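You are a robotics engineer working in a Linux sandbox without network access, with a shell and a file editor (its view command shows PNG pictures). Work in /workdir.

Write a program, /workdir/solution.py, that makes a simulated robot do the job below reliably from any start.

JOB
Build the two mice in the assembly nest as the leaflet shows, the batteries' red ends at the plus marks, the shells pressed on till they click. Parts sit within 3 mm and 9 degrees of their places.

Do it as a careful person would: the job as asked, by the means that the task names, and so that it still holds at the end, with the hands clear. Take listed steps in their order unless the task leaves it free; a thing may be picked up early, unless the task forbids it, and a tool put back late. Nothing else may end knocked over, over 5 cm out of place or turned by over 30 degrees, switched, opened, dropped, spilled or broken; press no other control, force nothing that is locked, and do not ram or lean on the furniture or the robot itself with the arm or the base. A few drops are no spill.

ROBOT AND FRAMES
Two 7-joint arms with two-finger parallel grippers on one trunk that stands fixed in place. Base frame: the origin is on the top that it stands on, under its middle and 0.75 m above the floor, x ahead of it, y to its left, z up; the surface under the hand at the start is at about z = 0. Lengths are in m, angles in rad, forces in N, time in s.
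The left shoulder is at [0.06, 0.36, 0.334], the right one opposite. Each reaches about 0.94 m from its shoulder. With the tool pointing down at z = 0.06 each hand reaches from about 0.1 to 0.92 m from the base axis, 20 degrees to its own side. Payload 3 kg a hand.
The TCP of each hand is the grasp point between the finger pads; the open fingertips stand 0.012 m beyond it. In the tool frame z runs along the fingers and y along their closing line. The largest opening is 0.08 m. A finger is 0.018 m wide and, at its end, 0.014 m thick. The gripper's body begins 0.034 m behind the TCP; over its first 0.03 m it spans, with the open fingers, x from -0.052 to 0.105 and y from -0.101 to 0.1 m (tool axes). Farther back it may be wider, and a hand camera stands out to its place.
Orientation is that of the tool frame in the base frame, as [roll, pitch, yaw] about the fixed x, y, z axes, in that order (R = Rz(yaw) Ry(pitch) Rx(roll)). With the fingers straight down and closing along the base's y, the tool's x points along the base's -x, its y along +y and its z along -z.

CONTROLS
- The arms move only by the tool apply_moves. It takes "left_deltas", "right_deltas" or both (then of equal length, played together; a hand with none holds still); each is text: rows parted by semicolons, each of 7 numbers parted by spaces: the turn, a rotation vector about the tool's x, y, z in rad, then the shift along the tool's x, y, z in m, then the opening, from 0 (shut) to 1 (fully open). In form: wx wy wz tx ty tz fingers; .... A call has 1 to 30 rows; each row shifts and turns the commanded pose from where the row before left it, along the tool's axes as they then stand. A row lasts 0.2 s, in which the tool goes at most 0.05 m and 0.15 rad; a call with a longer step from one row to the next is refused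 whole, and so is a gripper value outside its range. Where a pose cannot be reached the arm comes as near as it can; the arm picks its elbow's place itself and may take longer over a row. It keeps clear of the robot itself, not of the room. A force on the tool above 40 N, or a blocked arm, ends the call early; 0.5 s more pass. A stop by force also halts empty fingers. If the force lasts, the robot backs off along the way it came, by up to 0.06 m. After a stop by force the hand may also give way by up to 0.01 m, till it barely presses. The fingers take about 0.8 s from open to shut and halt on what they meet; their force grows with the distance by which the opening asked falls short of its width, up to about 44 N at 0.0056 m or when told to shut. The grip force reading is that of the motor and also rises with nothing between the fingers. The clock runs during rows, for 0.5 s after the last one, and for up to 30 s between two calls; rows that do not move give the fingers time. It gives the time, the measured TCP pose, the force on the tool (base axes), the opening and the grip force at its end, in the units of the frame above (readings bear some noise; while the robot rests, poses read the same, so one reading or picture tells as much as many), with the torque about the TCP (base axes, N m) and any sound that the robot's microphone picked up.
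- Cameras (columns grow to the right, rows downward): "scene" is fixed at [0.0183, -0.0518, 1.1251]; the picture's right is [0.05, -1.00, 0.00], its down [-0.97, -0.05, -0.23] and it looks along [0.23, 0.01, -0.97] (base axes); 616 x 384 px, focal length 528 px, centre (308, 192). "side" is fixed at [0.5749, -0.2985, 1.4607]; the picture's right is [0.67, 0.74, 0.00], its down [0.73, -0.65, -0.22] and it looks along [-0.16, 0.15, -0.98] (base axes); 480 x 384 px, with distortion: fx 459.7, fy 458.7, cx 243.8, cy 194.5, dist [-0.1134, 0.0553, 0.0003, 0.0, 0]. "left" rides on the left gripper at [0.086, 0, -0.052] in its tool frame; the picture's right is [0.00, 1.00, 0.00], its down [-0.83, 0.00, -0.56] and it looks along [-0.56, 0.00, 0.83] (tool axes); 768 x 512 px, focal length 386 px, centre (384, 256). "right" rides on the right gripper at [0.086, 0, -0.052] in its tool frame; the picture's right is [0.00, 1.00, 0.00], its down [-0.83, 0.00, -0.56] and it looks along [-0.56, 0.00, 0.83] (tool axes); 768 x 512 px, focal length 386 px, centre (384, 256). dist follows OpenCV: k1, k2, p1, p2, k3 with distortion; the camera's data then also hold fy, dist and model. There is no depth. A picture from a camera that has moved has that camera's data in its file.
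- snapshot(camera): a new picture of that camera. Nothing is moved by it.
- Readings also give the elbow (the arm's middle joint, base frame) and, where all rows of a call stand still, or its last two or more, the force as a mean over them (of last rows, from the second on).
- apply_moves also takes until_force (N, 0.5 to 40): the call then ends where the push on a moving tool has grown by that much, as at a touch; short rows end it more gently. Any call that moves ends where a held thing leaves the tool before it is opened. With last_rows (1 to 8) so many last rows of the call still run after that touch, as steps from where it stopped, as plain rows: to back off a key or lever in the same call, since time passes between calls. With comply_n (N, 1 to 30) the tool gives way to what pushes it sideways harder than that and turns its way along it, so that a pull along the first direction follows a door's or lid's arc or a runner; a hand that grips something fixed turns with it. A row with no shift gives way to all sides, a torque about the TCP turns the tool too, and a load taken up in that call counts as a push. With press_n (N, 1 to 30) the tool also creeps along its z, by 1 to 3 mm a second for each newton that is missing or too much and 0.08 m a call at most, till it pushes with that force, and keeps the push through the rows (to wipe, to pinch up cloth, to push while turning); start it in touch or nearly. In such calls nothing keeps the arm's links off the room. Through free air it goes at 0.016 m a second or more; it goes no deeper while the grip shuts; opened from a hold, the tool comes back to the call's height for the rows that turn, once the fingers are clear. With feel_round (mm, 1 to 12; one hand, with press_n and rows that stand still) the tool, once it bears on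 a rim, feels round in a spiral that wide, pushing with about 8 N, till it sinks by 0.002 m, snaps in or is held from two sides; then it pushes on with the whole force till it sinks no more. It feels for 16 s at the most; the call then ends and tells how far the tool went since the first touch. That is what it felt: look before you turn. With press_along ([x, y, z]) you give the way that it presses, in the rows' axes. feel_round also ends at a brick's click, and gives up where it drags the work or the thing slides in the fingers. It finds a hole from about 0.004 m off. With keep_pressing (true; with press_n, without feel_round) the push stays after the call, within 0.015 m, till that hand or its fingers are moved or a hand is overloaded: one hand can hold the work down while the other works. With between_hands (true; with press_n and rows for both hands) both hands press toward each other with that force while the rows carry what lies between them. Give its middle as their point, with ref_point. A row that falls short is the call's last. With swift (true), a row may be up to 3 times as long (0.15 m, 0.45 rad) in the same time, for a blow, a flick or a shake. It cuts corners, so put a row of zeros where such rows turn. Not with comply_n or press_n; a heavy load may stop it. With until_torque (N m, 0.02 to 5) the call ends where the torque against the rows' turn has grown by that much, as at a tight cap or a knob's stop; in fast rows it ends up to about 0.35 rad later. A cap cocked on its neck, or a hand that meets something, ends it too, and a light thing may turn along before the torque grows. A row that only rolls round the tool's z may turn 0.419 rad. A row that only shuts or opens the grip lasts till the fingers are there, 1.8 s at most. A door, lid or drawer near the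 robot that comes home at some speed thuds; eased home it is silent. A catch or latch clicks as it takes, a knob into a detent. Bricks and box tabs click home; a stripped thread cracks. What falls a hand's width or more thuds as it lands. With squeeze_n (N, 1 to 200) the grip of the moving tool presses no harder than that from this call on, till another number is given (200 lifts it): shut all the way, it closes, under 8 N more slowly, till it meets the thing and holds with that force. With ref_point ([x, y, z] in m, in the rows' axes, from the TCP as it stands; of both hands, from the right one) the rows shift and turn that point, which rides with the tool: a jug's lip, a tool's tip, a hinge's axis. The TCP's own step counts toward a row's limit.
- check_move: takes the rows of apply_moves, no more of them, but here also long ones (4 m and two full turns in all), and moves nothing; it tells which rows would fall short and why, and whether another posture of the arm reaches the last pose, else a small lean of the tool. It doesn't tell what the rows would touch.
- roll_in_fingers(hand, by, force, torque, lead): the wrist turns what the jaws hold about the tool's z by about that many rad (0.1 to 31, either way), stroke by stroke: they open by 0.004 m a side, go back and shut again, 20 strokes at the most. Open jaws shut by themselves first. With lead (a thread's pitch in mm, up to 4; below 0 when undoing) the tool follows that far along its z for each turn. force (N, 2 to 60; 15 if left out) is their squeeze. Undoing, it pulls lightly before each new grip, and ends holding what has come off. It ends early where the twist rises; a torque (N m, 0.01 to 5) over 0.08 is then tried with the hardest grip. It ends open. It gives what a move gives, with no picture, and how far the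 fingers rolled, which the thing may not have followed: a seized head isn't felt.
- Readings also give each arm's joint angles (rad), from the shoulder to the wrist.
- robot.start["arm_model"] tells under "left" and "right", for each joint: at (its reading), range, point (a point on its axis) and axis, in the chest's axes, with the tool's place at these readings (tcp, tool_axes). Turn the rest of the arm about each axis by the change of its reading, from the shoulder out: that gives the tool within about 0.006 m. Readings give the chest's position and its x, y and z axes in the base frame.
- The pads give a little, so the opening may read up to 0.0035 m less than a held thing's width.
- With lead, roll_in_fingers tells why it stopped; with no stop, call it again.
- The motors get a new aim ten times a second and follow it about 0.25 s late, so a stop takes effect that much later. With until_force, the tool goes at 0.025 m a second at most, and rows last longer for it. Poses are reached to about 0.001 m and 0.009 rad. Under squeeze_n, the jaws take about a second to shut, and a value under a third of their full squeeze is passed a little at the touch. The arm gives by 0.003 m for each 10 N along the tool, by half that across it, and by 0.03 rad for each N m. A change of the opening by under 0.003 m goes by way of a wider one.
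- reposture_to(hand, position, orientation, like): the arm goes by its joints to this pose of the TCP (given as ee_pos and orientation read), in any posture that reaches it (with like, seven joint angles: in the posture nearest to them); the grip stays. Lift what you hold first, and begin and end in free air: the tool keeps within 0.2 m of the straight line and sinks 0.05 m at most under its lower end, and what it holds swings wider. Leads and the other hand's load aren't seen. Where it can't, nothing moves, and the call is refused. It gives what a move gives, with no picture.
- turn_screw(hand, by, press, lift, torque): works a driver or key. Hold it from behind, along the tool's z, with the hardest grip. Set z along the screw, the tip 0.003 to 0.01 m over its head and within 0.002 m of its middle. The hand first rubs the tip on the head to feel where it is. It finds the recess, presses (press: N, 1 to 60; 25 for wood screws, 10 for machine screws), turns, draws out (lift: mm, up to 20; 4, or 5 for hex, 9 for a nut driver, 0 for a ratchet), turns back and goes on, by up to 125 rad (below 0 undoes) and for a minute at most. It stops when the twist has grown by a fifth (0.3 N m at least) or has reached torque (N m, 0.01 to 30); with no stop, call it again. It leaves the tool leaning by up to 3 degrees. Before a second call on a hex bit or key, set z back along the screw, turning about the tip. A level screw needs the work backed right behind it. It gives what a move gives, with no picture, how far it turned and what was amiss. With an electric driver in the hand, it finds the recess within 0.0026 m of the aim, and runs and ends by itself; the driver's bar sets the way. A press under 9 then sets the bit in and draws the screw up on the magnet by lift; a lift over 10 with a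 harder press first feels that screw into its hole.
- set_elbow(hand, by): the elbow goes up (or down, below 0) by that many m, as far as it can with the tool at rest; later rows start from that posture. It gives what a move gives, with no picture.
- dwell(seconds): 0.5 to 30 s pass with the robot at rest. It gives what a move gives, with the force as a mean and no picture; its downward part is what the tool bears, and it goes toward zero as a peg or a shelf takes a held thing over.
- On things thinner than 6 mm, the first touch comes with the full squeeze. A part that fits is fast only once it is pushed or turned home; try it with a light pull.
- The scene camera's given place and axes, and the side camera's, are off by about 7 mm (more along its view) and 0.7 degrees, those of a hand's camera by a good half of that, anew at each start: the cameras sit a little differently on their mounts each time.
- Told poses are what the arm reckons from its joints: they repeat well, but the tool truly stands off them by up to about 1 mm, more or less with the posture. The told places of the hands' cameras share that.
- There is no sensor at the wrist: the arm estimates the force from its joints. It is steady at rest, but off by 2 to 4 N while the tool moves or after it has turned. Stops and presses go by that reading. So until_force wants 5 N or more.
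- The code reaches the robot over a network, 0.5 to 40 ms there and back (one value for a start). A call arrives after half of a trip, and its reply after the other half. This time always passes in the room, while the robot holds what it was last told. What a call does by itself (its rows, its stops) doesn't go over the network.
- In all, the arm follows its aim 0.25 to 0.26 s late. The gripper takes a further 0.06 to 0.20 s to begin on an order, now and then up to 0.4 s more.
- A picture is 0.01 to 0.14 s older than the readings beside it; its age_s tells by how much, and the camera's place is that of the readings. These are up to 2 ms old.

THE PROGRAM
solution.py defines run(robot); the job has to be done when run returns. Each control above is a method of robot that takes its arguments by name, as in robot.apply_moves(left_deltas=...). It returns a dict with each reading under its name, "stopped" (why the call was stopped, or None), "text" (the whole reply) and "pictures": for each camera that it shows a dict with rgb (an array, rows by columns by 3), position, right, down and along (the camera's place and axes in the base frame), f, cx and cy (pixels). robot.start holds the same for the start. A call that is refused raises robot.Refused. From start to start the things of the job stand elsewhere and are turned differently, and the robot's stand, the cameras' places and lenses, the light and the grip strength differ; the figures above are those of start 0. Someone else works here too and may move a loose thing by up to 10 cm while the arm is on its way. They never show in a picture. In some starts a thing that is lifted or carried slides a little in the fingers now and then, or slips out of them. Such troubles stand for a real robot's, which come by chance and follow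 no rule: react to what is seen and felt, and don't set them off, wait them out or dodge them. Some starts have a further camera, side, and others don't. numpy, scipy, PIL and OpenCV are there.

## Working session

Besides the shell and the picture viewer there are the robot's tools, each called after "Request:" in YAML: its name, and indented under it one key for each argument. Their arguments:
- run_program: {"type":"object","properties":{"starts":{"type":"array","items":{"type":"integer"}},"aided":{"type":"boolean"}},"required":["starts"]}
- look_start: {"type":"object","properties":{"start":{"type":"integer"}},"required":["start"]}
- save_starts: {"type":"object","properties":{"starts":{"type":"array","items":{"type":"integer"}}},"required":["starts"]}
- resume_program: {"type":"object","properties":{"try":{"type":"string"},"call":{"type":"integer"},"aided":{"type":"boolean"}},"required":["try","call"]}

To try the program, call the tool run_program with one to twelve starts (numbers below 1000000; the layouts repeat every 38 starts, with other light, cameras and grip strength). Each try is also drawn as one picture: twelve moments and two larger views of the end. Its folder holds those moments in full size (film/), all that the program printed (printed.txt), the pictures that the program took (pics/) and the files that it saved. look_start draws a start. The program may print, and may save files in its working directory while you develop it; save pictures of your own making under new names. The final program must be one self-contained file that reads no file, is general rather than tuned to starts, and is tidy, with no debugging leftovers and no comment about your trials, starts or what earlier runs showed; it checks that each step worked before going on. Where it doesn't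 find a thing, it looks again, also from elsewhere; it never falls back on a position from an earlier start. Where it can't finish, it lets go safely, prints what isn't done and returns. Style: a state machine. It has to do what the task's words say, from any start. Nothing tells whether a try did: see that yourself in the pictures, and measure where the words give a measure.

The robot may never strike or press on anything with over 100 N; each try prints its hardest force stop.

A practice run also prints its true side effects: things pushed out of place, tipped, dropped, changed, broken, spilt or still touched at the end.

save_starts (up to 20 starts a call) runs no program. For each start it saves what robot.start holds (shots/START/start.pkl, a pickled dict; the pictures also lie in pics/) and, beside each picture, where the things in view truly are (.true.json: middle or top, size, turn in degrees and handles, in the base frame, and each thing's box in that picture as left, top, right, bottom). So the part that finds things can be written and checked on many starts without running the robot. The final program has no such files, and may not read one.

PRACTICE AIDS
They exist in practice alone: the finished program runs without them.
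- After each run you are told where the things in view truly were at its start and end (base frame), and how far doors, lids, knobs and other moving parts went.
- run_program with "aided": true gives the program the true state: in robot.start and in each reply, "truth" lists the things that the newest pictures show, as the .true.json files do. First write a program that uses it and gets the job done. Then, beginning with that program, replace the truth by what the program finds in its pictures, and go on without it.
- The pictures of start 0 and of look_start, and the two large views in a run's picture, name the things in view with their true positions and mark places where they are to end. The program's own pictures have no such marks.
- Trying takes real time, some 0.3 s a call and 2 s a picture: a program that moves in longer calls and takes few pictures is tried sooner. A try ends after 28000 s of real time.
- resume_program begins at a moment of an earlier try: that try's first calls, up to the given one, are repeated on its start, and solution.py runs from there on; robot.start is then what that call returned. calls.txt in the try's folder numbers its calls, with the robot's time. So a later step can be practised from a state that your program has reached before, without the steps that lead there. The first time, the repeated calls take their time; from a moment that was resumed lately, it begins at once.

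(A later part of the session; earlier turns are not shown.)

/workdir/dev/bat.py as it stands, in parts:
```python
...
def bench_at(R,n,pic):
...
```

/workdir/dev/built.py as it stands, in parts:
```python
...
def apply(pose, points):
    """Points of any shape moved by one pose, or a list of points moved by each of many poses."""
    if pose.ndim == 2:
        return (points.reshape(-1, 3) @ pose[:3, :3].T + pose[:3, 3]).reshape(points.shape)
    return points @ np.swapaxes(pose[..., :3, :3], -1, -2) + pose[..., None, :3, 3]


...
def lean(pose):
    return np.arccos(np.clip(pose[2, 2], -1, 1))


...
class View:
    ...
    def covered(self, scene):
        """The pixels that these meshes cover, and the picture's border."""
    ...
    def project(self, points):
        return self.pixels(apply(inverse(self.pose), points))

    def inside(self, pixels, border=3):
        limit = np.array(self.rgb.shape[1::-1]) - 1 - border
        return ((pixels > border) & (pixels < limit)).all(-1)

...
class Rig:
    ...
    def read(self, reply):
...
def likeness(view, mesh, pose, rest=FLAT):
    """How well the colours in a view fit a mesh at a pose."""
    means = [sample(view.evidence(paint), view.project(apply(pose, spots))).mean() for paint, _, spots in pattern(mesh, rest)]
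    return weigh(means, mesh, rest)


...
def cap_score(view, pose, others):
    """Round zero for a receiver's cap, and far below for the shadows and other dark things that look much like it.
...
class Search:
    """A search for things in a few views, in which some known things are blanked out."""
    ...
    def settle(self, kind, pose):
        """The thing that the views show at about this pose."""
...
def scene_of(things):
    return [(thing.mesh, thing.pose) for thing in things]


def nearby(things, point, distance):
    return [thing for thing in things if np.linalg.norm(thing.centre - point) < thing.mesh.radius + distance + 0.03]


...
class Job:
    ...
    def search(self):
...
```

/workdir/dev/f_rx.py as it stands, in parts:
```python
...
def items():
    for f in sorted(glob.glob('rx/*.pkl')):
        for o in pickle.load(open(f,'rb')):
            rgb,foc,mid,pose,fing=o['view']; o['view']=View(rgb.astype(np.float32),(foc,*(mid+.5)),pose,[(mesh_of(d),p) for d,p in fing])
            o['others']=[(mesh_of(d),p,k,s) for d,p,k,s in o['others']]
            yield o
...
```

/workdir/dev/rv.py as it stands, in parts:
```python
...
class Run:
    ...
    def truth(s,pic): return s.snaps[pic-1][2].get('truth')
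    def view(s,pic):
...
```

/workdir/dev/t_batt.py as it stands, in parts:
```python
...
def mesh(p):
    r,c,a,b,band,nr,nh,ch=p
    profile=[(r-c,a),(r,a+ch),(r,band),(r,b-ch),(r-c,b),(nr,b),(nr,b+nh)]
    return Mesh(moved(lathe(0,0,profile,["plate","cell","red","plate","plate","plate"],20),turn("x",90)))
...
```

Request:
run_program:
  starts: [394,395,396,398,399,402,403,405]
  aided: true

```text
start 394: the program ran to its end; ended at 2393 s after 625 calls; force stops 1, the hardest at 40 N; side effects: none; picture: runs/033_start394/film.png
truly, at the start (base frame, m): white mouse base middle [0.366, 0.326, 0.008], turned -98.0 degrees; circuit board middle [0.43, 0.591, 0.009], turned -43.0 degrees; scroll wheel middle [0.248, 0.356, 0.026], turned -89.0 degrees; red-tipped battery middle [0.407, 0.144, 0.013], turned -146.0 degrees; small receiver middle [0.422, 0.443, 0.009], turned -32.0 degrees; blue mouse base middle [0.187, 0.183, 0.008], turned -49.0 degrees; circuit board middle [0.115, 0.022, 0.009], turned 94.0 degrees; scroll wheel middle [0.189, -0.074, 0.026], turned -81.0 degrees; red-tipped battery middle [0.298, -0.119, 0.005], turned 42.0 degrees; small receiver middle [0.389, -0.28, 0.009], turned -63.0 degrees; white button shell middle [0.343, 0.446, 0.015], turned -76.0 degrees; white battery cover middle [0.338, 0.545, 0.015], turned 171.0 degrees; blue button shell middle [0.378, -0.066, 0.015], turned 178.0 degrees; blue battery cover middle [0.486, -0.265, 0.015], turned -149.0 degrees; leaflet middle [0.614, 0.107, 0.133], turned -90.0 degrees; parts holder middle [0.248, 0.356, 0.014], turned -89.0 degrees
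truly, at the end (base frame, m): white mouse base middle [0.366, 0.195, 0.028], turned -90.0 degrees; circuit board middle [0.384, 0.085, 0.039], turned -89.0 degrees; scroll wheel middle [0.394, 0.196, 0.045], turned -90.0 degrees; red-tipped battery middle [0.349, 0.084, 0.033], turned -88.0 degrees; small receiver middle [0.33, 0.084, 0.037], turned -89.0 degrees; blue mouse base middle [0.365, 0.085, 0.028], turned -88.0 degrees; circuit board middle [0.386, 0.196, 0.039], turned -90.0 degrees; scroll wheel middle [0.392, 0.085, 0.045], turned -90.0 degrees; red-tipped battery middle [0.35, 0.195, 0.033], turned -90.0 degrees; small receiver middle [0.331, 0.195, 0.037], turned -89.0 degrees; white button shell middle [0.487, 0.062, 0.011], turned -123.0 degrees; white battery cover middle [0.338, 0.545, 0.015], turned 171.0 degrees; blue button shell middle [0.392, 0.085, 0.042], turned -91.0 degrees; blue battery cover middle [0.486, -0.265, 0.015], turned -149.0 degrees
[64] Setback in ALIGN: TEST drop of the blue base
[184] Setback in ALIGN: TEST drop of the circuit board
[280] Setback in ALIGN: TEST drop of the battery
[354] Setback in ALIGN: TEST drop of the battery
[448] Setback in ALIGN: TEST drop of the blue button shell
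[623] Setback in EXAMINE: the white button shell seems to lie elsewhere
[625] Not built in: the white mouse's white button shell, the white mouse's white battery cover, the blue mouse's bl | real 4789s wait 2256s

start 395: the program ran to its end; ended at 1219 s after 312 calls; force stops 0; side effects: none; picture: runs/033_start395/film.png
truly, at the start (base frame, m): white mouse base middle [0.393, 0.219, 0.008], turned -75.0 degrees; circuit board middle [0.444, 0.034, 0.017], turned 120.0 degrees; scroll wheel middle [0.271, 0.238, 0.026], turned -89.0 degrees; red-tipped battery middle [0.493, 0.316, 0.005], turned 82.0 degrees; blue mouse base middle [0.146, -0.075, 0.008], turned 34.0 degrees; circuit board middle [0.301, -0.19, 0.009], turned 59.0 degrees; scroll wheel middle [0.246, -0.294, 0.026], turned -84.0 degrees; red-tipped battery middle [0.325, -0.434, 0.005], turned 19.0 degrees; small receiver middle [0.202, -0.183, 0.009], turned 20.0 degrees; white button shell middle [0.301, 0.377, 0.015], turned 54.0 degrees; white battery cover middle [0.104, 0.113, 0.015], turned -98.0 degrees; blue button shell middle [0.46, -0.155, 0.015], turned 22.0 degrees; blue battery cover middle [0.421, -0.306, 0.015], turned 72.0 degrees; leaflet middle [0.619, -0.01, 0.133], turned -90.0 degrees; parts holder middle [0.271, 0.238, 0.014], turned -89.0 degrees
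truly, at the end (base frame, m): white mouse base middle [0.365, 0.046, 0.028], turned -91.0 degrees; circuit board middle [0.336, -0.005, 0.014], turned 107.0 degrees; scroll wheel middle [0.271, 0.238, 0.026], turned -89.0 degrees; red-tipped battery middle [0.493, 0.316, 0.005], turned 82.0 degrees; small receiver middle [0.265, 0.111, 0.009], turned -97.0 degrees; blue mouse base middle [0.366, -0.065, 0.028], turned -90.0 degrees; circuit board middle [0.385, -0.065, 0.039], turned -90.0 degrees; scroll wheel middle [0.246, -0.294, 0.026], turned -84.0 degrees; red-tipped battery middle [0.325, -0.434, 0.005], turned 19.0 degrees; small receiver middle [0.202, -0.183, 0.009], turned 20.0 degrees; white button shell middle [0.301, 0.377, 0.015], turned 54.0 degrees; white battery cover middle [0.104, 0.113, 0.015], turned -98.0 degrees; blue button shell middle [0.46, -0.155, 0.015], turned 22.0 degrees; blue battery cover middle [0.421, -0.306, 0.015], turned 72.0 degrees
[66] Setback in ALIGN: TEST drop of the white base
[166] Setback in ALIGN: TEST drop of the circuit board
[172] Setback in EXAMINE: the circuit board isn't where it was
[210] Setback in EXAMINE: the circuit board isn't where it was
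[218] Setback in EXAMINE: the circuit board isn't where it was
[287] Setback in EXAMINE: the circuit board isn't where it was
[312] Not built in: the white mouse's circuit board, the white mouse's wheel, the blue mouse's wheel, the white mous | real 2381s wait 1052s

start 396: the program ran to its end; ended at 354 s after 188 calls; force stops 0; side effects: none; picture: runs/033_start396/film.png
truly, at the start (base frame, m): white mouse base middle [0.41, 0.225, 0.008], turned -94.0 degrees; circuit board middle [0.193, 0.185, 0.009], turned 108.0 degrees; scroll wheel middle [0.295, 0.274, 0.026], turned -86.0 degrees; red-tipped battery middle [0.197, 0.019, 0.005], turned 175.0 degrees; small receiver middle [0.198, 0.314, 0.009], turned -55.0 degrees; blue mouse base middle [0.409, -0.105, 0.008], turned -84.0 degrees; circuit board middle [0.251, -0.045, 0.009], turned -58.0 degrees; scroll wheel middle [0.281, -0.209, 0.026], turned -90.0 degrees; red-tipped battery middle [0.215, -0.194, 0.005], turned 74.0 degrees; small receiver middle [0.461, -0.279, 0.009], turned 110.0 degrees; white button shell middle [0.42, 0.354, 0.015], turned 141.0 degrees; white battery cover middle [0.277, 0.419, 0.015], turned 30.0 degrees; blue button shell middle [0.396, -0.19, 0.015], turned -26.0 degrees; blue battery cover middle [0.573, -0.342, 0.015], turned 163.0 degrees; leaflet middle [0.6, 0.054, 0.133], turned -84.0 degrees; parts holder middle [0.28, -0.209, 0.014], turned -90.0 degrees
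truly, at the end (base frame, m): white mouse base middle [0.365, 0.094, 0.028], turned -90.0 degrees; circuit board middle [0.322, 0.179, 0.009], turned 72.0 degrees; scroll wheel middle [0.295, 0.274, 0.026], turned -86.0 degrees; red-tipped battery middle [0.197, 0.019, 0.005], turned 175.0 degrees; small receiver middle [0.198, 0.314, 0.009], turned -55.0 degrees; blue mouse base middle [0.365, -0.015, 0.028], turned -90.0 degrees; circuit board middle [0.384, -0.015, 0.039], turned -90.0 degrees; scroll wheel middle [0.281, -0.209, 0.026], turned -90.0 degrees; red-tipped battery middle [0.215, -0.194, 0.005], turned 74.0 degrees; small receiver middle [0.461, -0.279, 0.009], turned 110.0 degrees; white button shell middle [0.42, 0.354, 0.015], turned 141.0 degrees; white battery cover middle [0.277, 0.419, 0.015], turned 30.0 degrees; blue button shell middle [0.396, -0.19, 0.015], turned -26.0 degrees; blue battery cover middle [0.573, -0.342, 0.015], turned 163.0 degrees; parts holder middle [0.295, 0.274, 0.014], turned -86.0 degrees; leaflet middle [0.6, 0.054, 0.133], turned -84.0 degrees
[85] Setback in GRASP: the blue base doesn't show where it lay
[90] Setback in EXAMINE: the blue base seems to lie elsewhere
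[105] Setback in ALIGN: TEST drop of the blue base
[155] Setback in ALIGN: TEST drop of the circuit board
                                                                   ~~~~~~~~~~~~~~~~~~~~~~~~~^^^^^^^^^^^^^^^
ValueError: Grip(tool=array([[ 0. ,  1. , -0.1,  0. ],
       [-1. ,  0. ,  0.3, -0. ],
       [ 0.3,  0. ,  1. , -0. ],
       [ 0. ,  0. ,  0. ,  1. ]]), skew=array([[1., 0., 0., 0.],
       [0., 1., 0., 0.],
       [0., 0., 1., 0.],
       [0., 0., 0., 1.]]), width=np.float64(0.03780936884138848), span=np.float64(0.04090832059346015), cost=np.float64(3.5740028094439174)) is not in list
 | real 683s wait 399s

start 398: the program ran to its end; ended at 1466 s after 745 calls; force stops 0; side effects: none; picture: runs/033_start398/film.png
truly, at the start (base frame, m): white mouse base middle [0.392, 0.23, 0.008], turned -84.0 degrees; circuit board middle [0.481, 0.335, 0.009], turned -91.0 degrees; scroll wheel middle [0.28, 0.285, 0.026], turned -90.0 degrees; red-tipped battery middle [0.366, 0.027, 0.013], turned -141.0 degrees; small receiver middle [0.216, 0.1, 0.009], turned 113.0 degrees; blue mouse base middle [0.409, -0.127, 0.008], turned -83.0 degrees; circuit board middle [0.335, -0.361, 0.009], turned -128.0 degrees; scroll wheel middle [0.267, -0.187, 0.026], turned -97.0 degrees; red-tipped battery middle [0.163, -0.184, 0.005], turned 134.0 degrees; small receiver middle [0.238, -0.053, 0.009], turned -54.0 degrees; white button shell middle [0.527, 0.413, 0.015], turned -98.0 degrees; white battery cover middle [0.184, 0.336, 0.015], turned -100.0 degrees; blue button shell middle [0.43, -0.247, 0.015], turned -145.0 degrees; blue battery cover middle [0.592, -0.344, 0.015], turned -22.0 degrees; leaflet middle [0.592, 0.019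, 0.133], turned -89.0 degrees; parts holder middle [0.267, -0.187, 0.014], turned -97.0 degrees
truly, at the end (base frame, m): white mouse base middle [0.365, 0.095, 0.028], turned -90.0 degrees; circuit board middle [0.384, 0.096, 0.039], turned -90.0 degrees; scroll wheel middle [0.392, 0.095, 0.045], turned -90.0 degrees; red-tipped battery middle [0.349, -0.014, 0.033], turned -89.0 degrees; small receiver middle [0.329, 0.095, 0.037], turned 90.0 degrees; blue mouse base middle [0.365, -0.014, 0.028], turned -89.0 degrees; circuit board middle [0.384, -0.013, 0.039], turned -88.0 degrees; scroll wheel middle [0.392, -0.013, 0.045], turned -90.0 degrees; red-tipped battery middle [0.348, 0.095, 0.033], turned -90.0 degrees; small receiver middle [0.329, -0.014, 0.037], turned -89.0 degrees; white button shell middle [0.392, 0.095, 0.042], turned -91.0 degrees; white battery cover middle [0.339, 0.095, 0.042], turned -91.0 degrees; blue button shell middle [0.392, -0.014, 0.042], turned -89.0 degrees; blue battery cover middle [0.338, -0.015, 0.042], turned -89.0 degrees
[89] Setback in ALIGN: TEST drop of the blue base
[166] Setback in ALIGN: TEST drop of the circuit board
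[259] Setback in ALIGN: TEST drop of the battery
[327] Setback in ALIGN: TEST drop of the battery
[446] Setback in ALIGN: TEST drop of the blue button shell
[715] Setback in ALIGN: TEST drop of the blue battery cover
[745] Both mice are built. | real 2471s wait 1687s

start 399: the program ran to its end; ended at 910 s after 472 calls; force stops 0; side effects: none; picture: runs/033_start399/film.png
truly, at the start (base frame, m): white mouse base middle [0.297, 0.261, 0.008], turned -104.0 degrees; circuit board middle [0.186, 0.038, 0.009], turned 152.0 degrees; scroll wheel middle [0.167, 0.208, 0.026], turned -98.0 degrees; red-tipped battery middle [0.483, 0.109, 0.005], turned -105.0 degrees; blue mouse base middle [0.513, -0.245, 0.008], turned 14.0 degrees; circuit board middle [0.486, 0.051, 0.009], turned 163.0 degrees; scroll wheel middle [0.258, -0.221, 0.026], turned -103.0 degrees; red-tipped battery middle [0.295, -0.416, 0.005], turned 59.0 degrees; white button shell middle [0.458, 0.245, 0.015], turned -64.0 degrees; white battery cover middle [0.345, 0.479, 0.015], turned 109.0 degrees; blue button shell middle [0.387, -0.255, 0.015], turned -93.0 degrees; blue battery cover middle [0.449, -0.401, 0.015], turned -57.0 degrees; leaflet middle [0.619, 0.04, 0.133], turned -90.0 degrees; parts holder middle [0.258, -0.221, 0.014], turned -103.0 degrees; parts holder middle [0.167, 0.208, 0.014], turned -98.0 degrees
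truly, at the end (base frame, m): white mouse base middle [0.366, 0.095, 0.028], turned -90.0 degrees; circuit board middle [0.385, -0.015, 0.039], turned -90.0 degrees; scroll wheel middle [0.393, 0.096, 0.046], turned -89.0 degrees; red-tipped battery middle [0.351, 0.095, 0.033], turned -90.0 degrees; small receiver middle [0.332, 0.095, 0.037], turned 90.0 degrees; blue mouse base middle [0.365, -0.015, 0.028], turned -90.0 degrees; circuit board middle [0.386, 0.095, 0.04], turned -89.0 degrees; scroll wheel middle [0.393, -0.015, 0.045], turned -90.0 degrees; red-tipped battery middle [0.35, -0.016, 0.033], turned -90.0 degrees; small receiver middle [0.33, -0.015, 0.037], turned 90.0 degrees; white button shell middle [0.408, 0.132, 0.034], turned -99.0 degrees; white battery cover middle [0.345, 0.479, 0.015], turned 109.0 degrees; blue button shell middle [0.387, -0.255, 0.015], turned -93.0 degrees; blue battery cover middle [0.449, -0.401, 0.015], turned -57.0 degrees; leaflet middle [0.619, 0.04, 0.133], turned -90.0 degrees; parts holder middle [0.167, 0.208, 0.014], turned -98.0 degrees
[67] Setback in ALIGN: TEST drop of the blue base
[162] Setback in ALIGN: TEST drop of the circuit board
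[283] Setback in ALIGN: TEST drop of the battery
[374] Setback in ALIGN: TEST drop of the battery
[467] Setback in ALIGN: TEST drop of the white button shell
                                                                   ~~~~~~~~~~~~~~~~~~~~~~~~~^^^^^^^^^^^^^^^
ValueError: Grip(tool=array([[ 0.7,  0.7,  0.1,  0. ],
       [ 0.6, -0.6,  0.5, -0. ],
       [ 0.4, -0.3, -0.9,  0. ],
       [ 0. ,  0. ,  0. ,  1. ]]), skew=array([[1., 0., 0., 0.],
       [0., 1., 0., 0.],
       [0., 0., 1., 0.],
       [0., 0., 0., 1.]]), width=np.float64(0.06126631675580327), span=np.float64(0.06465373180043926), cost=np.float64(3.6190657822963974)) is not in list
 | real 1733s wait 1021s

start 402: the program ran to its end; ended at 1086 s after 579 calls; force stops 1, the hardest at 40 N; side effects: none; picture: runs/033_start402/film.png
truly, at the start (base frame, m): white mouse base middle [0.329, 0.263, 0.008], turned -127.0 degrees; circuit board middle [0.246, 0.494, 0.009], turned -25.0 degrees; scroll wheel middle [0.173, 0.301, 0.026], turned -86.0 degrees; red-tipped battery middle [0.19, 0.069, 0.005], turned -111.0 degrees; small receiver middle [0.419, 0.232, 0.009], turned 111.0 degrees; blue mouse base middle [0.225, -0.394, 0.008], turned 59.0 degrees; circuit board middle [0.32, -0.046, 0.013], turned 149.0 degrees; scroll wheel middle [0.231, -0.15, 0.026], turned -93.0 degrees; red-tipped battery middle [0.325, -0.152, 0.005], turned -136.0 degrees; small receiver middle [0.157, 0.026, 0.009], turned 11.0 degrees; white button shell middle [0.376, 0.377, 0.015], turned -24.0 degrees; white battery cover middle [0.272, 0.386, 0.015], turned 30.0 degrees; blue button shell middle [0.429, -0.107, 0.015], turned 80.0 degrees; blue battery cover middle [0.057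, -0.108, 0.015], turned 158.0 degrees; leaflet middle [0.542, 0.16, 0.133], turned -89.0 degrees; parts holder middle [0.172, 0.301, 0.014], turned -86.0 degrees
truly, at the end (base frame, m): white mouse base middle [0.316, 0.145, 0.028], turned -90.0 degrees; circuit board middle [0.335, 0.146, 0.039], turned -90.0 degrees; scroll wheel middle [0.343, 0.146, 0.045], turned -90.0 degrees; red-tipped battery middle [0.3, 0.145, 0.033], turned -90.0 degrees; small receiver middle [0.281, 0.036, 0.037], turned 89.0 degrees; blue mouse base middle [0.316, 0.036, 0.028], turned -91.0 degrees; circuit board middle [0.335, 0.036, 0.039], turned -91.0 degrees; scroll wheel middle [0.343, 0.036, 0.045], turned -91.0 degrees; red-tipped battery middle [0.3, 0.036, 0.033], turned -91.0 degrees; small receiver middle [0.161, 0.089, 0.009], turned 179.0 degrees; white button shell middle [0.376, 0.377, 0.015], turned -24.0 degrees; white battery cover middle [0.272, 0.386, 0.015], turned 30.0 degrees; blue button shell middle [0.429, -0.107, 0.015], turned 81.0 degrees; blue battery cover middle [0.057, -0.108, 0.015], turned 158.0 degrees
[114] Setback in ALIGN: TEST drop of the blue base
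[158] Setback in ALIGN: TEST drop of the circuit board
[335] Setback in ALIGN: TEST drop of the battery
[405] Setback in ALIGN: TEST drop of the battery
[459] Setback in CHECK: the receiver doesn't seem to sit in its place
[570] Setback in ALIGN: the right arm was stopped: stopped in row 3 (right hand): the force on the tool changed by a
[579] Not built in: the white mouse's receiver, the blue mouse's receiver, the white mouse's white button shell, the | real 1775s wait 1253s

start 403: the program ran to its end; ended at 989 s after 392 calls; force stops 0; side effects: none; picture: runs/033_start403/film.png
truly, at the start (base frame, m): white mouse base middle [0.427, 0.187, 0.008], turned -96.0 degrees; circuit board middle [0.448, 0.492, 0.009], turned -27.0 degrees; scroll wheel middle [0.307, 0.334, 0.026], turned -70.0 degrees; red-tipped battery middle [0.447, 0.425, 0.005], turned -48.0 degrees; small receiver middle [0.453, -0.063, 0.009], turned -166.0 degrees; blue mouse base middle [0.535, -0.347, 0.008], turned 159.0 degrees; circuit board middle [0.221, -0.338, 0.009], turned -63.0 degrees; scroll wheel middle [0.267, -0.166, 0.026], turned -83.0 degrees; red-tipped battery middle [0.4, -0.318, 0.005], turned -51.0 degrees; small receiver middle [0.484, -0.035, 0.009], turned 81.0 degrees; white button shell middle [0.229, 0.148, 0.015], turned -26.0 degrees; white battery cover middle [0.489, 0.314, 0.015], turned 84.0 degrees; blue button shell middle [0.422, -0.134, 0.015], turned 26.0 degrees; blue battery cover middle [0.409, -0.226, 0.015], turned 32.0 degrees; leaflet middle [0.619, 0.04, 0.133], turned -90.0 degrees; parts holder middle [0.307, 0.334, 0.014], turned -70.0 degrees
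truly, at the end (base frame, m): white mouse base middle [0.366, 0.095, 0.028], turned -90.0 degrees; circuit board middle [0.385, 0.095, 0.039], turned -90.0 degrees; scroll wheel middle [0.393, 0.095, 0.045], turned -90.0 degrees; red-tipped battery middle [0.385, 0.063, 0.013], turned -16.0 degrees; small receiver middle [0.22, 0.04, 0.009], turned -135.0 degrees; blue mouse base middle [0.366, -0.016, 0.028], turned -89.0 degrees; circuit board middle [0.385, -0.016, 0.039], turned -89.0 degrees; scroll wheel middle [0.393, -0.015, 0.045], turned -88.0 degrees; red-tipped battery middle [0.4, -0.318, 0.005], turned -51.0 degrees; small receiver middle [0.18, -0.02, 0.009], turned -45.0 degrees; white button shell middle [0.229, 0.148, 0.015], turned -26.0 degrees; white battery cover middle [0.489, 0.314, 0.015], turned 84.0 degrees; blue button shell middle [0.422, -0.137, 0.015], turned 25.0 degrees; blue battery cover middle [0.409, -0.226, 0.015], turned 32.0 degrees
[45] Setback in ALIGN: the blue base has shifted in the fingers
[100] Setback in ALIGN: TEST drop of the white base
[196] Setback in ALIGN: TEST drop of the circuit board
[313] Setback in GRASP: the left arm was stopped: stopped in row 6 (left hand): the held thing left the tool; the co
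[332] Setback in ALIGN: TEST drop of the battery
[389] Setback in PLAN: there is no way to grip the battery
[392] Not built in: the white mouse's battery, the blue mouse's battery, the white mouse's receiver, the blue mouse' | real 1834s wait 1027s

start 405: the program ran to its end; ended at 1063 s after 392 calls; force stops 0; side effects: none; picture: runs/033_start405/film.png
truly, at the start (base frame, m): white mouse base middle [0.431, 0.227, 0.008], turned -1.0 degrees; circuit board middle [0.418, 0.046, 0.017], turned 111.0 degrees; scroll wheel middle [0.222, 0.266, 0.026], turned -117.0 degrees; red-tipped battery middle [0.231, 0.031, 0.005], turned -132.0 degrees; small receiver middle [0.446, -0.1, 0.009], turned 49.0 degrees; blue mouse base middle [0.12, 0.073, 0.008], turned 176.0 degrees; circuit board middle [0.314, -0.094, 0.013], turned 43.0 degrees; scroll wheel middle [0.28, -0.205, 0.026], turned -90.0 degrees; red-tipped battery middle [0.289, -0.353, 0.005], turned -54.0 degrees; small receiver middle [0.173, -0.169, 0.009], turned -141.0 degrees; white button shell middle [0.596, 0.335, 0.015], turned -136.0 degrees; white battery cover middle [0.324, 0.428, 0.015], turned -79.0 degrees; blue button shell middle [0.428, -0.166, 0.015], turned 173.0 degrees; blue battery cover middle [0.387, -0.341, 0.015], turned -10.0 degrees; leaflet middle [0.591, -0.031, 0.133], turned -91.0 degrees; parts holder middle [0.221, 0.267, 0.014], turned -117.0 degrees
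truly, at the end (base frame, m): white mouse base middle [0.365, 0.095, 0.028], turned -90.0 degrees; circuit board middle [0.386, -0.014, 0.039], turned -89.0 degrees; scroll wheel middle [0.392, 0.095, 0.045], turned -90.0 degrees; red-tipped battery middle [0.35, -0.016, 0.033], turned -90.0 degrees; small receiver middle [0.446, -0.1, 0.009], turned 49.0 degrees; blue mouse base middle [0.366, -0.015, 0.028], turned -90.0 degrees; circuit board middle [0.384, 0.095, 0.039], turned -90.0 degrees; scroll wheel middle [0.394, -0.014, 0.045], turned -89.0 degrees; red-tipped battery middle [0.368, 0.058, 0.013], turned -143.0 degrees; small receiver middle [0.173, -0.169, 0.009], turned -141.0 degrees; white button shell middle [0.596, 0.335, 0.015], turned -136.0 degrees; white battery cover middle [0.324, 0.428, 0.015], turned -79.0 degrees; blue button shell middle [0.428, -0.166, 0.015], turned 173.0 degrees; blue battery cover middle [0.387, -0.341, 0.015], turned -10.0 degrees
[80] Setback in ALIGN: TEST drop of the white base
[207] Setback in ALIGN: TEST drop of the circuit board
[301] Setback in ALIGN: TEST drop of the battery
[312] Setback in GRASP: the battery doesn't show where it lay
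[342] Setback in EXAMINE: the battery seems to lie elsewhere
[390] Setback in PLAN: there is no way to grip the battery
[392] Not built in: the white mouse's battery, the white mouse's receiver, the blue mouse's receiver, the white mous | real 2019s wait 1072s
```

```bash
cd /workdir/dev; grep -n "index" trace_run.py; cat tr.py; python tr.py 33,402 430 580 | cut -c1-220 | head -90
```

```text
48:                elif name=='plan' and job.pick: log('   pick',job.pick.arm.name,'grip %d cost %.1f total %.1f gap %.0f'%(job.part.kind.grips.index(job.pick.grip),job.pick.grip.cost,job.pick.cost,job.pick.gap*1e3),job.part.centre*1e3,job.colours,job.pick.joints,tr(job.part))
"""tr.py run[,start] [from [to]] : compact trace; without a range: only the setbacks and successes"""
import sys,re,glob
a=sys.argv[1].split(',')
for d in sorted(glob.glob('/workdir/runs/%03d_start%s'%(int(a[0]),a[1] if a[1:] else '*'))):
    L=open(d+'/trace.txt').read().split('\n'); call=0; out=[]; lo=int(sys.argv[2]) if sys.argv[2:] else None; hi=int(sys.argv[3]) if sys.argv[3:] else 1e9
    for l in L:
        m=re.match(r'([A-Z]+) call (\d+) t \d+ ?(.*)',l)
        if m: call=int(m[2])
        l=re.sub(r' +',' ',l).replace('[ ','[').replace(' ]',']').replace('truth-est','T').replace('circuit board','board').replace('battery cover','cover').replace('button shell','shell').replace('-0. ','0 ').replace('. ',' ').replace('.]',']')
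        if lo is None:
            if l.startswith('>>'): out.append(' +%s'%l.split('has its')[-1].strip(' .') if 'has its' in l else '\n[%d]%s'%(call,l[2:].replace(' Setback in','')[:100]))
        elif lo<=call<=hi:
            if m:
                if m[1] not in('CHOOSE','RECOVER','RELEASE'): out.append('\n%s %s'%(m[1][:3],m[2]))
            else: out.append(' |'+l[:200])
    print('==',d.split('/')[-1],''.join(out))
== 033_start402 
EXA 432 | found receiver 1.79 pic 84
PLA 436 | pick left grip 10 cost 0.0 total 0.9 gap 12 [419.2 232.3 9.1] ['white', 'blue'] [0.3 0.1 0 2.8 0 0.3 0.7] T [-0.2 -0.3 -0.1] tilt 0/0
GRA 436 | refit receiver [0.7 0.2 0 0 0 0.1] 0.89 pic 85 T [0.3 0.2 -0] tilt 0/0
INS 448 | grip [0 -0.2 -0] [0 -0.5 -0.3] moved 0.3 score 0.78 w 15.0 pic 86 T [0 0.1 0.2] tilt 0/1 | put blue cost 0.2 [279.3 35.3 49.9] [0.8 0.1 0.2 2.7 0 0.3 1]
ALI 449 | grip [0 0 0] [-0.1 -0.7 -0] moved 0.2 score 0.63 w 15.0 pic 87 T [1.1 -0.2 -0.2] tilt 1/1 | refit blue base [0.1 0.1 0.1 0.1 -0.2 0.3] 0.43 pic 87 T [-0.1 -0.2 -9.8] tilt 0/0
LOW 452 | lowered [0.5 -0.7 0 0.1 -0.2 -0.1] F [-1.1 0.7 1.8] []
CHE 456 | refit blue base [0.1 -0.2 0.2 -0.1 -0.1 0.1] 0.50 pic 88 T [-0.2 0 -10] tilt 0/0 | refit receiver [0 0.4 -0.2 0 0.1 0.1] 0.27 pic 88 T [-0.1 -0.3 0] tilt 0/0 |>> Setback in CHECK: the receiver doesn't seem to s
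EXA 459 | refit blue base [-0.4 0.1 0 -0.3 0.3 -0.2] 0.64 pic 89 T [0.1 -0.2 -10] tilt 0/1 | found receiver 1.14; receiver 1.13 pic 89 |>> Setback in EXAMINE: the receiver seems to lie elsewhere
EXA 463 | found receiver 1.47 pic 90
PLA 465 | pick left grip 30 cost 0.8 total 7.1 gap 12 [157.1 26.2 9.1] ['white', 'blue'] [1.2 0 0 2.9 0 0.3 -1.7] T [-0.1 -0.2 -0.1] tilt 0/0
GRA 465 | refit receiver [0 0.1 0 0 0 0.3] 0.79 pic 91 T [-0.2 -0.2 -0.1] tilt 0/0
INS 474 | grip [0.4 0 0.2] [-0.3 -0.2 -0.1] moved 0.5 score 0.84 w 7.0 pic 92 T [-0.1 -0.6 -0] tilt 0/0 | put None cost 0.4 [340 -89.6 21.9] [1 0.4 0 2.3 0 0.5 0.2]
ALI 475 | grip [-0.1 -0.2 0.1] [0.1 -0.1 -0.2] moved 0.3 score 0.88 w 7.0 pic 93 T [1.2 0.6 0.2] tilt 0/0
LOW 479 | lowered [-0.6 -0.2 0.1 0 -0.1 -0.1] F [0.2 0.3 -0.1] []
SEA 484 | found blue cover 0.98 pic 94
SEA 487 | found blue cover 1.14 pic 95
SEA 489 | found blue cover 1.23 pic 96
SEA 491 | found pic 97
SEA 493 | found holder 1.12; blue cover 1.58; receiver 1.62 pic 98
SEA 495 | found holder 1.19; white cover 1.61; white shell 1.31 pic 99
SEA 498 | found holder 1.45; blue shell 1.39; receiver 1.63; receiver 1.02 pic 100
EXA 501 | found receiver 1.81 pic 101
PLA 506 | pick right grip 10 cost 0.0 total 0.4 gap 12 [340.9 -90.4 9.1] ['white', 'blue'] [0.8 0.1 0 2.8 0 0.3 -3.2] T [0.1 0.4 -0.1] tilt 0/0
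GRA 506 | refit receiver [0.3 0.2 0 0 0 0.5] 0.95 pic 102 T [0 0.1 -0.1] tilt 0/0
INS 515 | grip [-0.1 0 0] [-0.1 -1 -0] moved 0.3 score 0.89 w 15.0 pic 103 T [-0.6 0 0.1] tilt 0/1 | put blue cost 0.3 [278.7 35.2 49.8] [1.2 0.2 -0.1 2.6 0 0.4 -2.1]
ALI 516 |>> Setback in ALIGN: the right arm was stopped: stopped in row 4 (right hand): the force on the tool changed by as much as was asked; the commanded pose now lies on the row's line, as far along as the
INS 519 | grip [0 0 -0.1] [-0.2 -0.7 0.1] moved 0.2 score 0.89 w 15.0 pic 104 T [0.2 0.2 -0.1] tilt 1/1 | put blue cost 0.2 [278.5 35.1 49.7] [1.2 0.2 -0.1 2.6 0 0.4 -2.1]
ALI 520 |>> Setback in ALIGN: the right arm was stopped: stopped in row 3 (right hand): the force on the tool changed by as much as was asked; the commanded pose now lies on the row's line, as far along as the
INS 523 | grip [0 0 -0.1] [-0.2 -0.3 -0.1] moved 0.2 score 0.88 w 15.0 pic 105 T [0.1 -0.8 0.5] tilt 2/1 | put blue cost 0.1 [278.4 35 49.7] [1.2 0.2 -0.1 2.6 0 0.4 -2.1]
ALI 524 |>> Setback in ALIGN: the right arm was stopped: stopped in row 3 (right hand): the force on the tool changed by as much as was asked; the commanded pose now lies on the row's line, as far along as the
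INS 527 | grip [0 0 -0] [-0.1 -0.2 -0.1] moved 0.1 score 0.89 w 15.0 pic 106 T [-0.1 -0.3 0.4] tilt 2/1 | put blue cost 0.1 [278.3 35 49.6] [1.2 0.2 -0.2 2.6 0 0.4 -2.1]
ALI 528 |>> Setback in ALIGN: the right arm was stopped: stopped in row 3 (right hand): the force on the tool changed by as much as was asked; the commanded pose now lies on the row's line, as far along as the
INS 531 | grip [0 0 -0] [-0.1 -0.1 -0.1] moved 0.1 score 0.89 w 15.0 pic 107 T [-0.6 -0.2 0.7] tilt 2/1 | put blue cost 0.1 [278.3 35 49.6] [1.2 0.2 -0.2 2.6 0 0.4 -2.1]
ALI 532 |>> Setback in ALIGN: the right arm was stopped: stopped in row 3 (right hand): the force on the tool changed by as much as was asked; the commanded pose now lies on the row's line, as far along as the
INS 535 | grip [0 0 -0] [-0.1 0 -0.1] moved 0.1 score 0.88 w 15.0 pic 108 T [-0.7 -0.2 -0.2] tilt 2/1 | put blue cost 0.1 [278.2 35 49.5] [1.2 0.2 -0.2 2.6 0 0.4 -2.1]
ALI 536 |>> Setback in ALIGN: the right arm was stopped: stopped in row 4 (right hand): the force on the tool changed by as much as was asked; the commanded pose now lies on the row's line, as far along as the
INS 539 | grip [0 0 -0] [-0.1 0 -0.1] moved 0.0 score 0.88 w 15.0 pic 109 T [-0.2 -0.3 0.3] tilt 2/1 | put blue cost 0.1 [278.2 35 49.5] [1.2 0.2 -0.2 2.6 0 0.4 -2.1]
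ALI 540 |>> Setback in ALIGN: the right arm was stopped: stopped in row 3 (right hand): the force on the tool changed by as much as was asked; the commanded pose now lies on the row's line, as far along as the
INS 543 | grip [0 0 -0] [-0.1 0 -0.1] moved 0.0 score 0.89 w 15.0 pic 110 T [-0.2 0.5 0.1] tilt 2/1 | put blue cost 0.1 [278.2 35 49.5] [1.2 0.2 -0.2 2.6 0 0.3 -2.1]
ALI 544 |>> Setback in ALIGN: the right arm was stopped: stopped in row 3 (right hand): the force on the tool changed by as much as was asked; the commanded pose now lies on the row's line, as far along as the
INS 547 | grip [0 0 -0] [-0.1 0.1 -0.1] moved 0.0 score 0.88 w 15.0 pic 111 T [-0.3 0.2 -0.2] tilt 2/1 | put blue cost 0.2 [278.2 35 49.5] [1.2 0.2 -0.1 2.6 0 0.3 -2.1]
ALI 548 |>> Setback in ALIGN: the right arm was stopped: stopped in row 3 (right hand): the force on the tool changed by as much as was asked; the commanded pose now lies on the row's line, as far along as the
INS 551 | grip [0 0 -0] [-0.1 0 -0.1] moved 0.0 score 0.88 w 15.0 pic 112 T [-0.8 0.1 -0.3] tilt 2/1 | put blue cost 0.1 [278.2 35 49.5] [1.2 0.2 -0.1 2.6 0 0.3 -2.1]
ALI 552 |>> Setback in ALIGN: the right arm was stopped: stopped in row 3 (right hand): the force on the tool changed by as much as was asked; the commanded pose now lies on the row's line, as far along as the
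INS 555 | grip [0 0 -0] [0 0 -0.1] moved 0.0 score 0.89 w 15.0 pic 113 T [-0.8 -0.5 0.1] tilt 2/1 | put blue cost 0.1 [278.2 34.9 49.5] [1.2 0.2 -0.1 2.6 0 0.3 -2.1]
ALI 556 |>> Setback in ALIGN: the right arm was stopped: stopped in row 3 (right hand): the force on the tool changed by as much as was asked; the commanded pose now lies on the row's line, as far along as the
INS 559 | grip [0 0 -0] [0 0 -0] moved 0.0 score 0.89 w 15.0 pic 114 T [-0.2 0.3 0.5] tilt 2/1 | put blue cost 0.1 [278.1 34.9 49.5] [1.2 0.2 -0.1 2.6 0 0.3 -2.1]
ALI 560 |>> Setback in ALIGN: the right arm was stopped: stopped in row 4 (right hand): the force on the tool changed by as much as was asked; the commanded pose now lies on the row's line, as far along as the
INS 563 | grip [0 0 0] [0 0 -0] moved 0.0 score 0.90 w 15.0 pic 115 T [-1.1 -0.2 -0] tilt 2/1 | put blue cost 0.1 [278.2 34.9 49.5] [1.2 0.2 -0.1 2.6 0 0.3 -2.1]
ALI 564 |>> Setback in ALIGN: the right arm was stopped: stopped in row 3 (right hand): the force on the tool changed by as much as was asked; the commanded pose now lies on the row's line, as far along as the
INS 567 | grip [0 0 -0] [0 0 -0.1] moved 0.0 score 0.90 w 15.0 pic 116 T [-0.7 -0.1 0.5] tilt 2/1 | put blue cost 0.1 [278.1 34.9 49.5] [1.2 0.2 -0.1 2.6 0 0.3 -2]
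ALI 568 |>> Setback in ALIGN: the right arm was stopped: stopped in row 3 (right hand): the force on the tool changed by as much as was asked; the commanded pose now lies on the row's line, as far along as the
FIN 570 |>> Not built in: the white mouse's receiver, the blue mouse's receiver, the white mouse's white shell, the blue mouse's blue shell, the white mouse's white cover, the blue mouse's blue cover |
```

```bash
cd /workdir/dev; cat bat.py t_up.py; grep -h -A3 "^CHECK" ../runs/0{29,30,32,33}_*/trace.txt | grep "refit" | grep -v "base" | awk '{for(i=1;i<=NF;i++) if($i=="pic") print $2, $(i-1)}' | sort -k1,1 -k2,2n | awk '{a[$1]=a[$1]" "$2} END{for(k in a) print k, substr(a[k],1,90)}'; python rv.py 33,402 88:raw 89:raw
```

```text
"""bench_at(R,n,pic): the bench roughly as the program knew it when it took a picture"""
from rv import *
import re
def built_at(R,pic):
    out=[]
    for l in open(R.dir+'/trace.txt'):
        m=re.search(r'pic (\d+)',l)
        if m and int(m[1])>=pic: break
        m=re.match(r'>> The (\w+) mouse has its (.*)\.',l)
        if m: out.append((m[1],KD[m[2]]))
    return out
def bench_at(R,n,pic):
    rig,b=found(n%38)
    for f in R.fits:
        if f[2]=='nest' and f[0]<=pic: b.nest.pose=f[4]
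    T=[t for i in range(pic) for t in R.truth(i+1) or []]
    for c,k in built_at(R,pic):
        if c in b.mice: b.mice[c].mesh=b.mice[c].mesh.joined(k.mesh,k.seat)
        else: b.mice[c]=Thing(k.mesh,b.nest.pose@k.seat,k)
        b.built.append(Thing(k.mesh,b.mice[c].pose@k.seat,k))
    for c,m in b.mice.items():
        for f in R.fits:
            if f[0]<=pic and f[2]==m.kind.name and f[3] is not None: m.pose=f[4]
    now=[t for t in R.truth(pic) if 'centre' in t]
    b.things=[t for t in b.things if not t.kind.grips or any(u['name']==TN[t.kind.name] and np.linalg.norm(u['centre']-t.centre)<.006 for u in now)]
    return rig,b
def nearest_truth(R,pic,thing):
    c=[u for u in R.truth(pic) or [] if u['name']==TN.get(thing.kind.name) and 'centre' in u]
    return min(c,key=lambda u:np.linalg.norm(u['centre']-thing.centre),default=None)
"""candidates for an upset kind in recorded pictures: RUN,START:pic:kindword"""
from bat import *
ims=[]
for a in sys.argv[1:]:
    r,pic,word=a.split(':'); R=Run(r); pic=int(pic); v=R.view(pic); rig,b=bench_at(R,int(r.split(',')[1]),pic); k=next(k for n,k in KD.items() if word.replace('_',' ') in n)
    mid=v.on_level(v.middle[None],0)[0]; u=min((u for u in R.truth(pic) if u['name']==TN[k.name]),key=lambda u:np.linalg.norm(u['centre']-mid))
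    H=[Thing(k.mesh,f[4],k) for f in R.fits if f[0]==pic and f[2]==k.name and f[3] is None and np.linalg.norm(apply(f[4],k.mesh.centre)[:2]-u['centre'][:2])<.04][:1]
    b.things=[t for t in b.things if t.kind is not k]; b.upset.add(k); t0=time.time(); keep=S.favour; S.favour=lambda t,l,m:t
    F=b._candidates(k,[v],np.clip(b.area(k),mid[:2]-.14,mid[:2]+.14),H); S.favour=keep
    F=sorted((t for t in F if np.linalg.norm(t.centre[:2]-u['centre'][:2])<.025),key=lambda t:-t.score); by={}
    for t in F: by.setdefault(k.rest_at(t.pose),t)
    print(a,'%.0fs tilt'%(time.time()-t0),u['tilt'],'|',' '.join('%s%d: %.2f err%.0f lean%.0f;'%(*q,t.score,np.linalg.norm(t.centre-u['centre'])*1e3,lean(t.pose)/DEG) for q,t in by.items()),flush=True)
    if F: ims.append(label(draw(v,[(k.mesh,F[0].pose,[])],300),a))
pickle.dump(ims,open('/tmp/tum_%s.pkl'%sys.argv[1],'wb'))
battery  0.39 0.41 0.41 0.41 0.42 0.42 0.42 0.42 0.43 0.43 0.43 0.43 0.43 0.43 0.43 0.44 0.44 0.44
wheel  0.36 0.37 0.38 0.39 0.40 0.41 0.41 0.42 0.42 0.43 0.43 0.44 0.44 0.45 0.46 0.46 0.46 0.46
white  0.59 0.60 0.62 0.62 0.63 0.63 0.65 0.65 0.66 0.66 0.67
circuit  0.59 0.59 0.59 0.60 0.60 0.60 0.60 0.60 0.61 0.61 0.61 0.61 0.62 0.62 0.62 0.62 0.62 0.62
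nest  0.63 0.64 0.65 0.67 0.68 0.69 0.69 0.69 0.69 0.71 0.71 0.71 0.72 0.72 0.72 0.72 0.73 0.73
receiver  0.27 0.34 0.38 0.39 0.40 0.43 0.47 0.47 0.51 0.51 0.52 0.52 0.53 0.53 0.54 0.55 0.55 0.56
blue  0.44 0.47 0.48 0.48 0.48 0.48 0.50 0.51
```

View /workdir/v/rv.png

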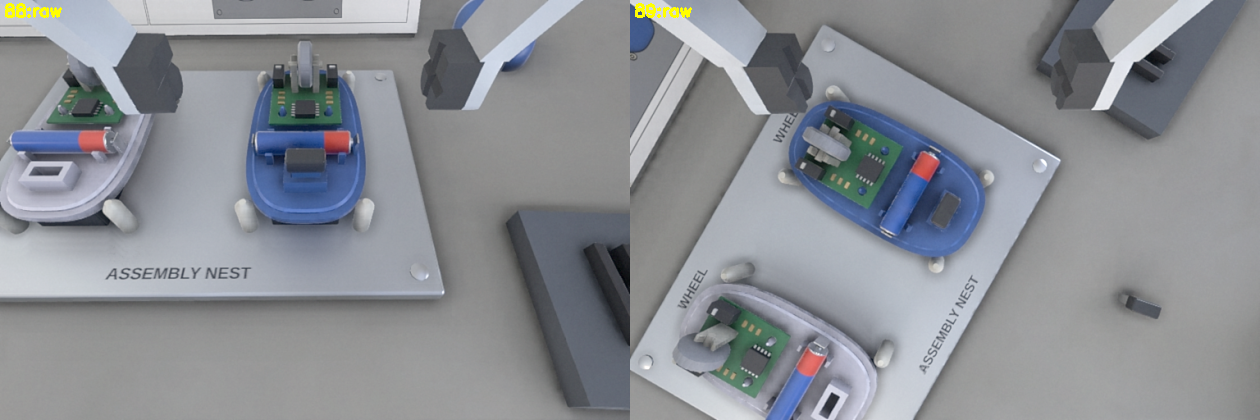

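```bash
cd /workdir/dev; export OMP_NUM_THREADS=1; cat > t_seat.py <<'E'
from bat import *
R=Run('33,402')
for pic in (88,89):
    v=R.view(pic); rig,b=bench_at(R,402,pic); m=b.mice['blue']; k=RECEIVER
    for mm in (m,b.mice['white']):
        s=Search([v],[],b.of(NEST)+list(b.mice.values())); t=s.settle(k,mm.pose@k.seat)
        o=nearby(s.others,t.centre,.02)
        print(pic,mm.kind.name,'%.2f'%t.score,(t.centre-apply(mm.pose@k.seat,k.mesh.centre))*1e3,'like %.2f cap %.2f'%(likeness(v,k.mesh,t.pose),cap_score(v,t.pose,o)))
    print([(f[2],(apply(f[4],k.mesh.centre)*1e3).round(),round(lean(f[4])/DEG)) for f in R.fits if f[0]==pic])
E
python t_seat.py; python t_up.py 33,402:89:receiver
```

```text
88 blue base 0.50 [-0.29 -0.48 -0.01] like 0.70 cap -0.47
88 white base -0.22 [-3.84 -2.63 -0.01] like 0.10 cap -0.57
[('blue base', array([314.,  35.,  29.]), 0), ('receiver', array([279.,  34.,  37.]), 0)]
89 blue base 0.98 [-0.35 -0.56 -0.01] like 0.78 cap -0.40
89 white base -0.17 [ 0.53 -2.29 -0.01] like 0.08 cap -0.81
[('blue base', array([314.,  35.,  29.]), 1), ('receiver', array([151.,  20.,   4.]), 91), ('receiver', array([148.,  32.,   4.]), 92)]
33,402:89:receiver 9s tilt 0 | y0: 0.98 err1 lean1;
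```

```bash
cd /workdir/dev; export OMP_NUM_THREADS=1; cat > t_seat.py <<'E'
from bat import *
import glob
for r in sys.argv[1:]:
  for d in sorted(glob.glob('/workdir/runs/%03d_start*'%int(r))):
    n=int(d.split('start')[1]); R=Run('%s,%d'%(r,n)); T=open(d+'/trace.txt').read().split('\n'); pics=[]; st=''
    for l in T:
        m=re.match(r'([A-Z]+) call',l); st=m[1] if m else st
        m=re.search(r'refit (receiver|battery) .* pic (\d+)',l)
        if m and st=='CHECK': pics.append(int(m[2]))
    for pic in pics[1:]:
        v=R.view(pic); rig,b=bench_at(R,n,pic); k=RECEIVER; hid=v.covered(v.fingers)
        for c,mm in b.mice.items():
            seat=mm.pose@k.seat; px=v.project(apply(seat,k.mesh.points))
            if not v.inside(px).all() or hid[tuple(px.astype(int).T[::-1])].any(): continue
            there=any(u['name']==TN[k.name] and np.linalg.norm(u['centre']-apply(seat,k.mesh.centre))<.005 for u in R.truth(pic))
            if any(np.linalg.norm(t.pose[:3,3]-seat[:3,3])<.005 for t in b.built if t.kind is k): continue
            o=[b.nest]+list(b.mice.values()); p,s=fit(k.mesh,seat,[v],scene_of(o),(2,2,1.5,2,2,3),(10,4,2))
            print(c,int(there),'%.2f %.2f %.2f %.1f'%(s,likeness(v,k.mesh,p),cap_score(v,p,o),gap(p,seat)[0]*1e3),r,n,pic,flush=True)
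E
(timeout 250 python t_seat.py 29 33 > /tmp/s1.txt 2>&1 & timeout 250 python t_seat.py 30 32 > /tmp/s2.txt 2>&1; wait); cat /tmp/s1.txt /tmp/s2.txt | python -c "
import sys,numpy as np,collections
D=collections.defaultdict(list)
for l in sys.stdin:
    w=l.split()
    if len(w)==9: D[w[0],w[1]].append(list(map(float,w[2:6])))
    else: print(l[:100])
for k,v in sorted(D.items()):
    v=np.array(v); v=np.c_[v,v[:,0]+v[:,1]]; print(k,len(v),'min',v.min(0).round(2),'med',np.median(v,0).round(2),'max',v.max(0).round(2))
"
```

```text
('blue', '0') 34 min [ 0.05 -0.01 -0.78  0.2   0.06] med [ 0.2   0.01 -0.59  1.8   0.22] max [ 0.34  0.51 -0.41  2.9   0.6 ]
('blue', '1') 32 min [ 0.32  0.03 -0.6   0.2   0.79] med [ 0.55  0.65 -0.47  0.4   1.16] max [ 0.76  0.71 -0.38  0.7   1.37]
('white', '0') 31 min [ 0.1  -0.01 -0.86  0.1   0.1 ] med [ 0.27  0.01 -0.74  2.2   0.3 ] max [ 0.38  0.23 -0.46  3.3   0.59]
('white', '1') 33 min [ 0.59  0.32 -0.81  0.1   1.03] med [ 0.8   0.69 -0.33  0.4   1.44] max [ 0.89  0.74 -0.2   0.9   1.55]
```

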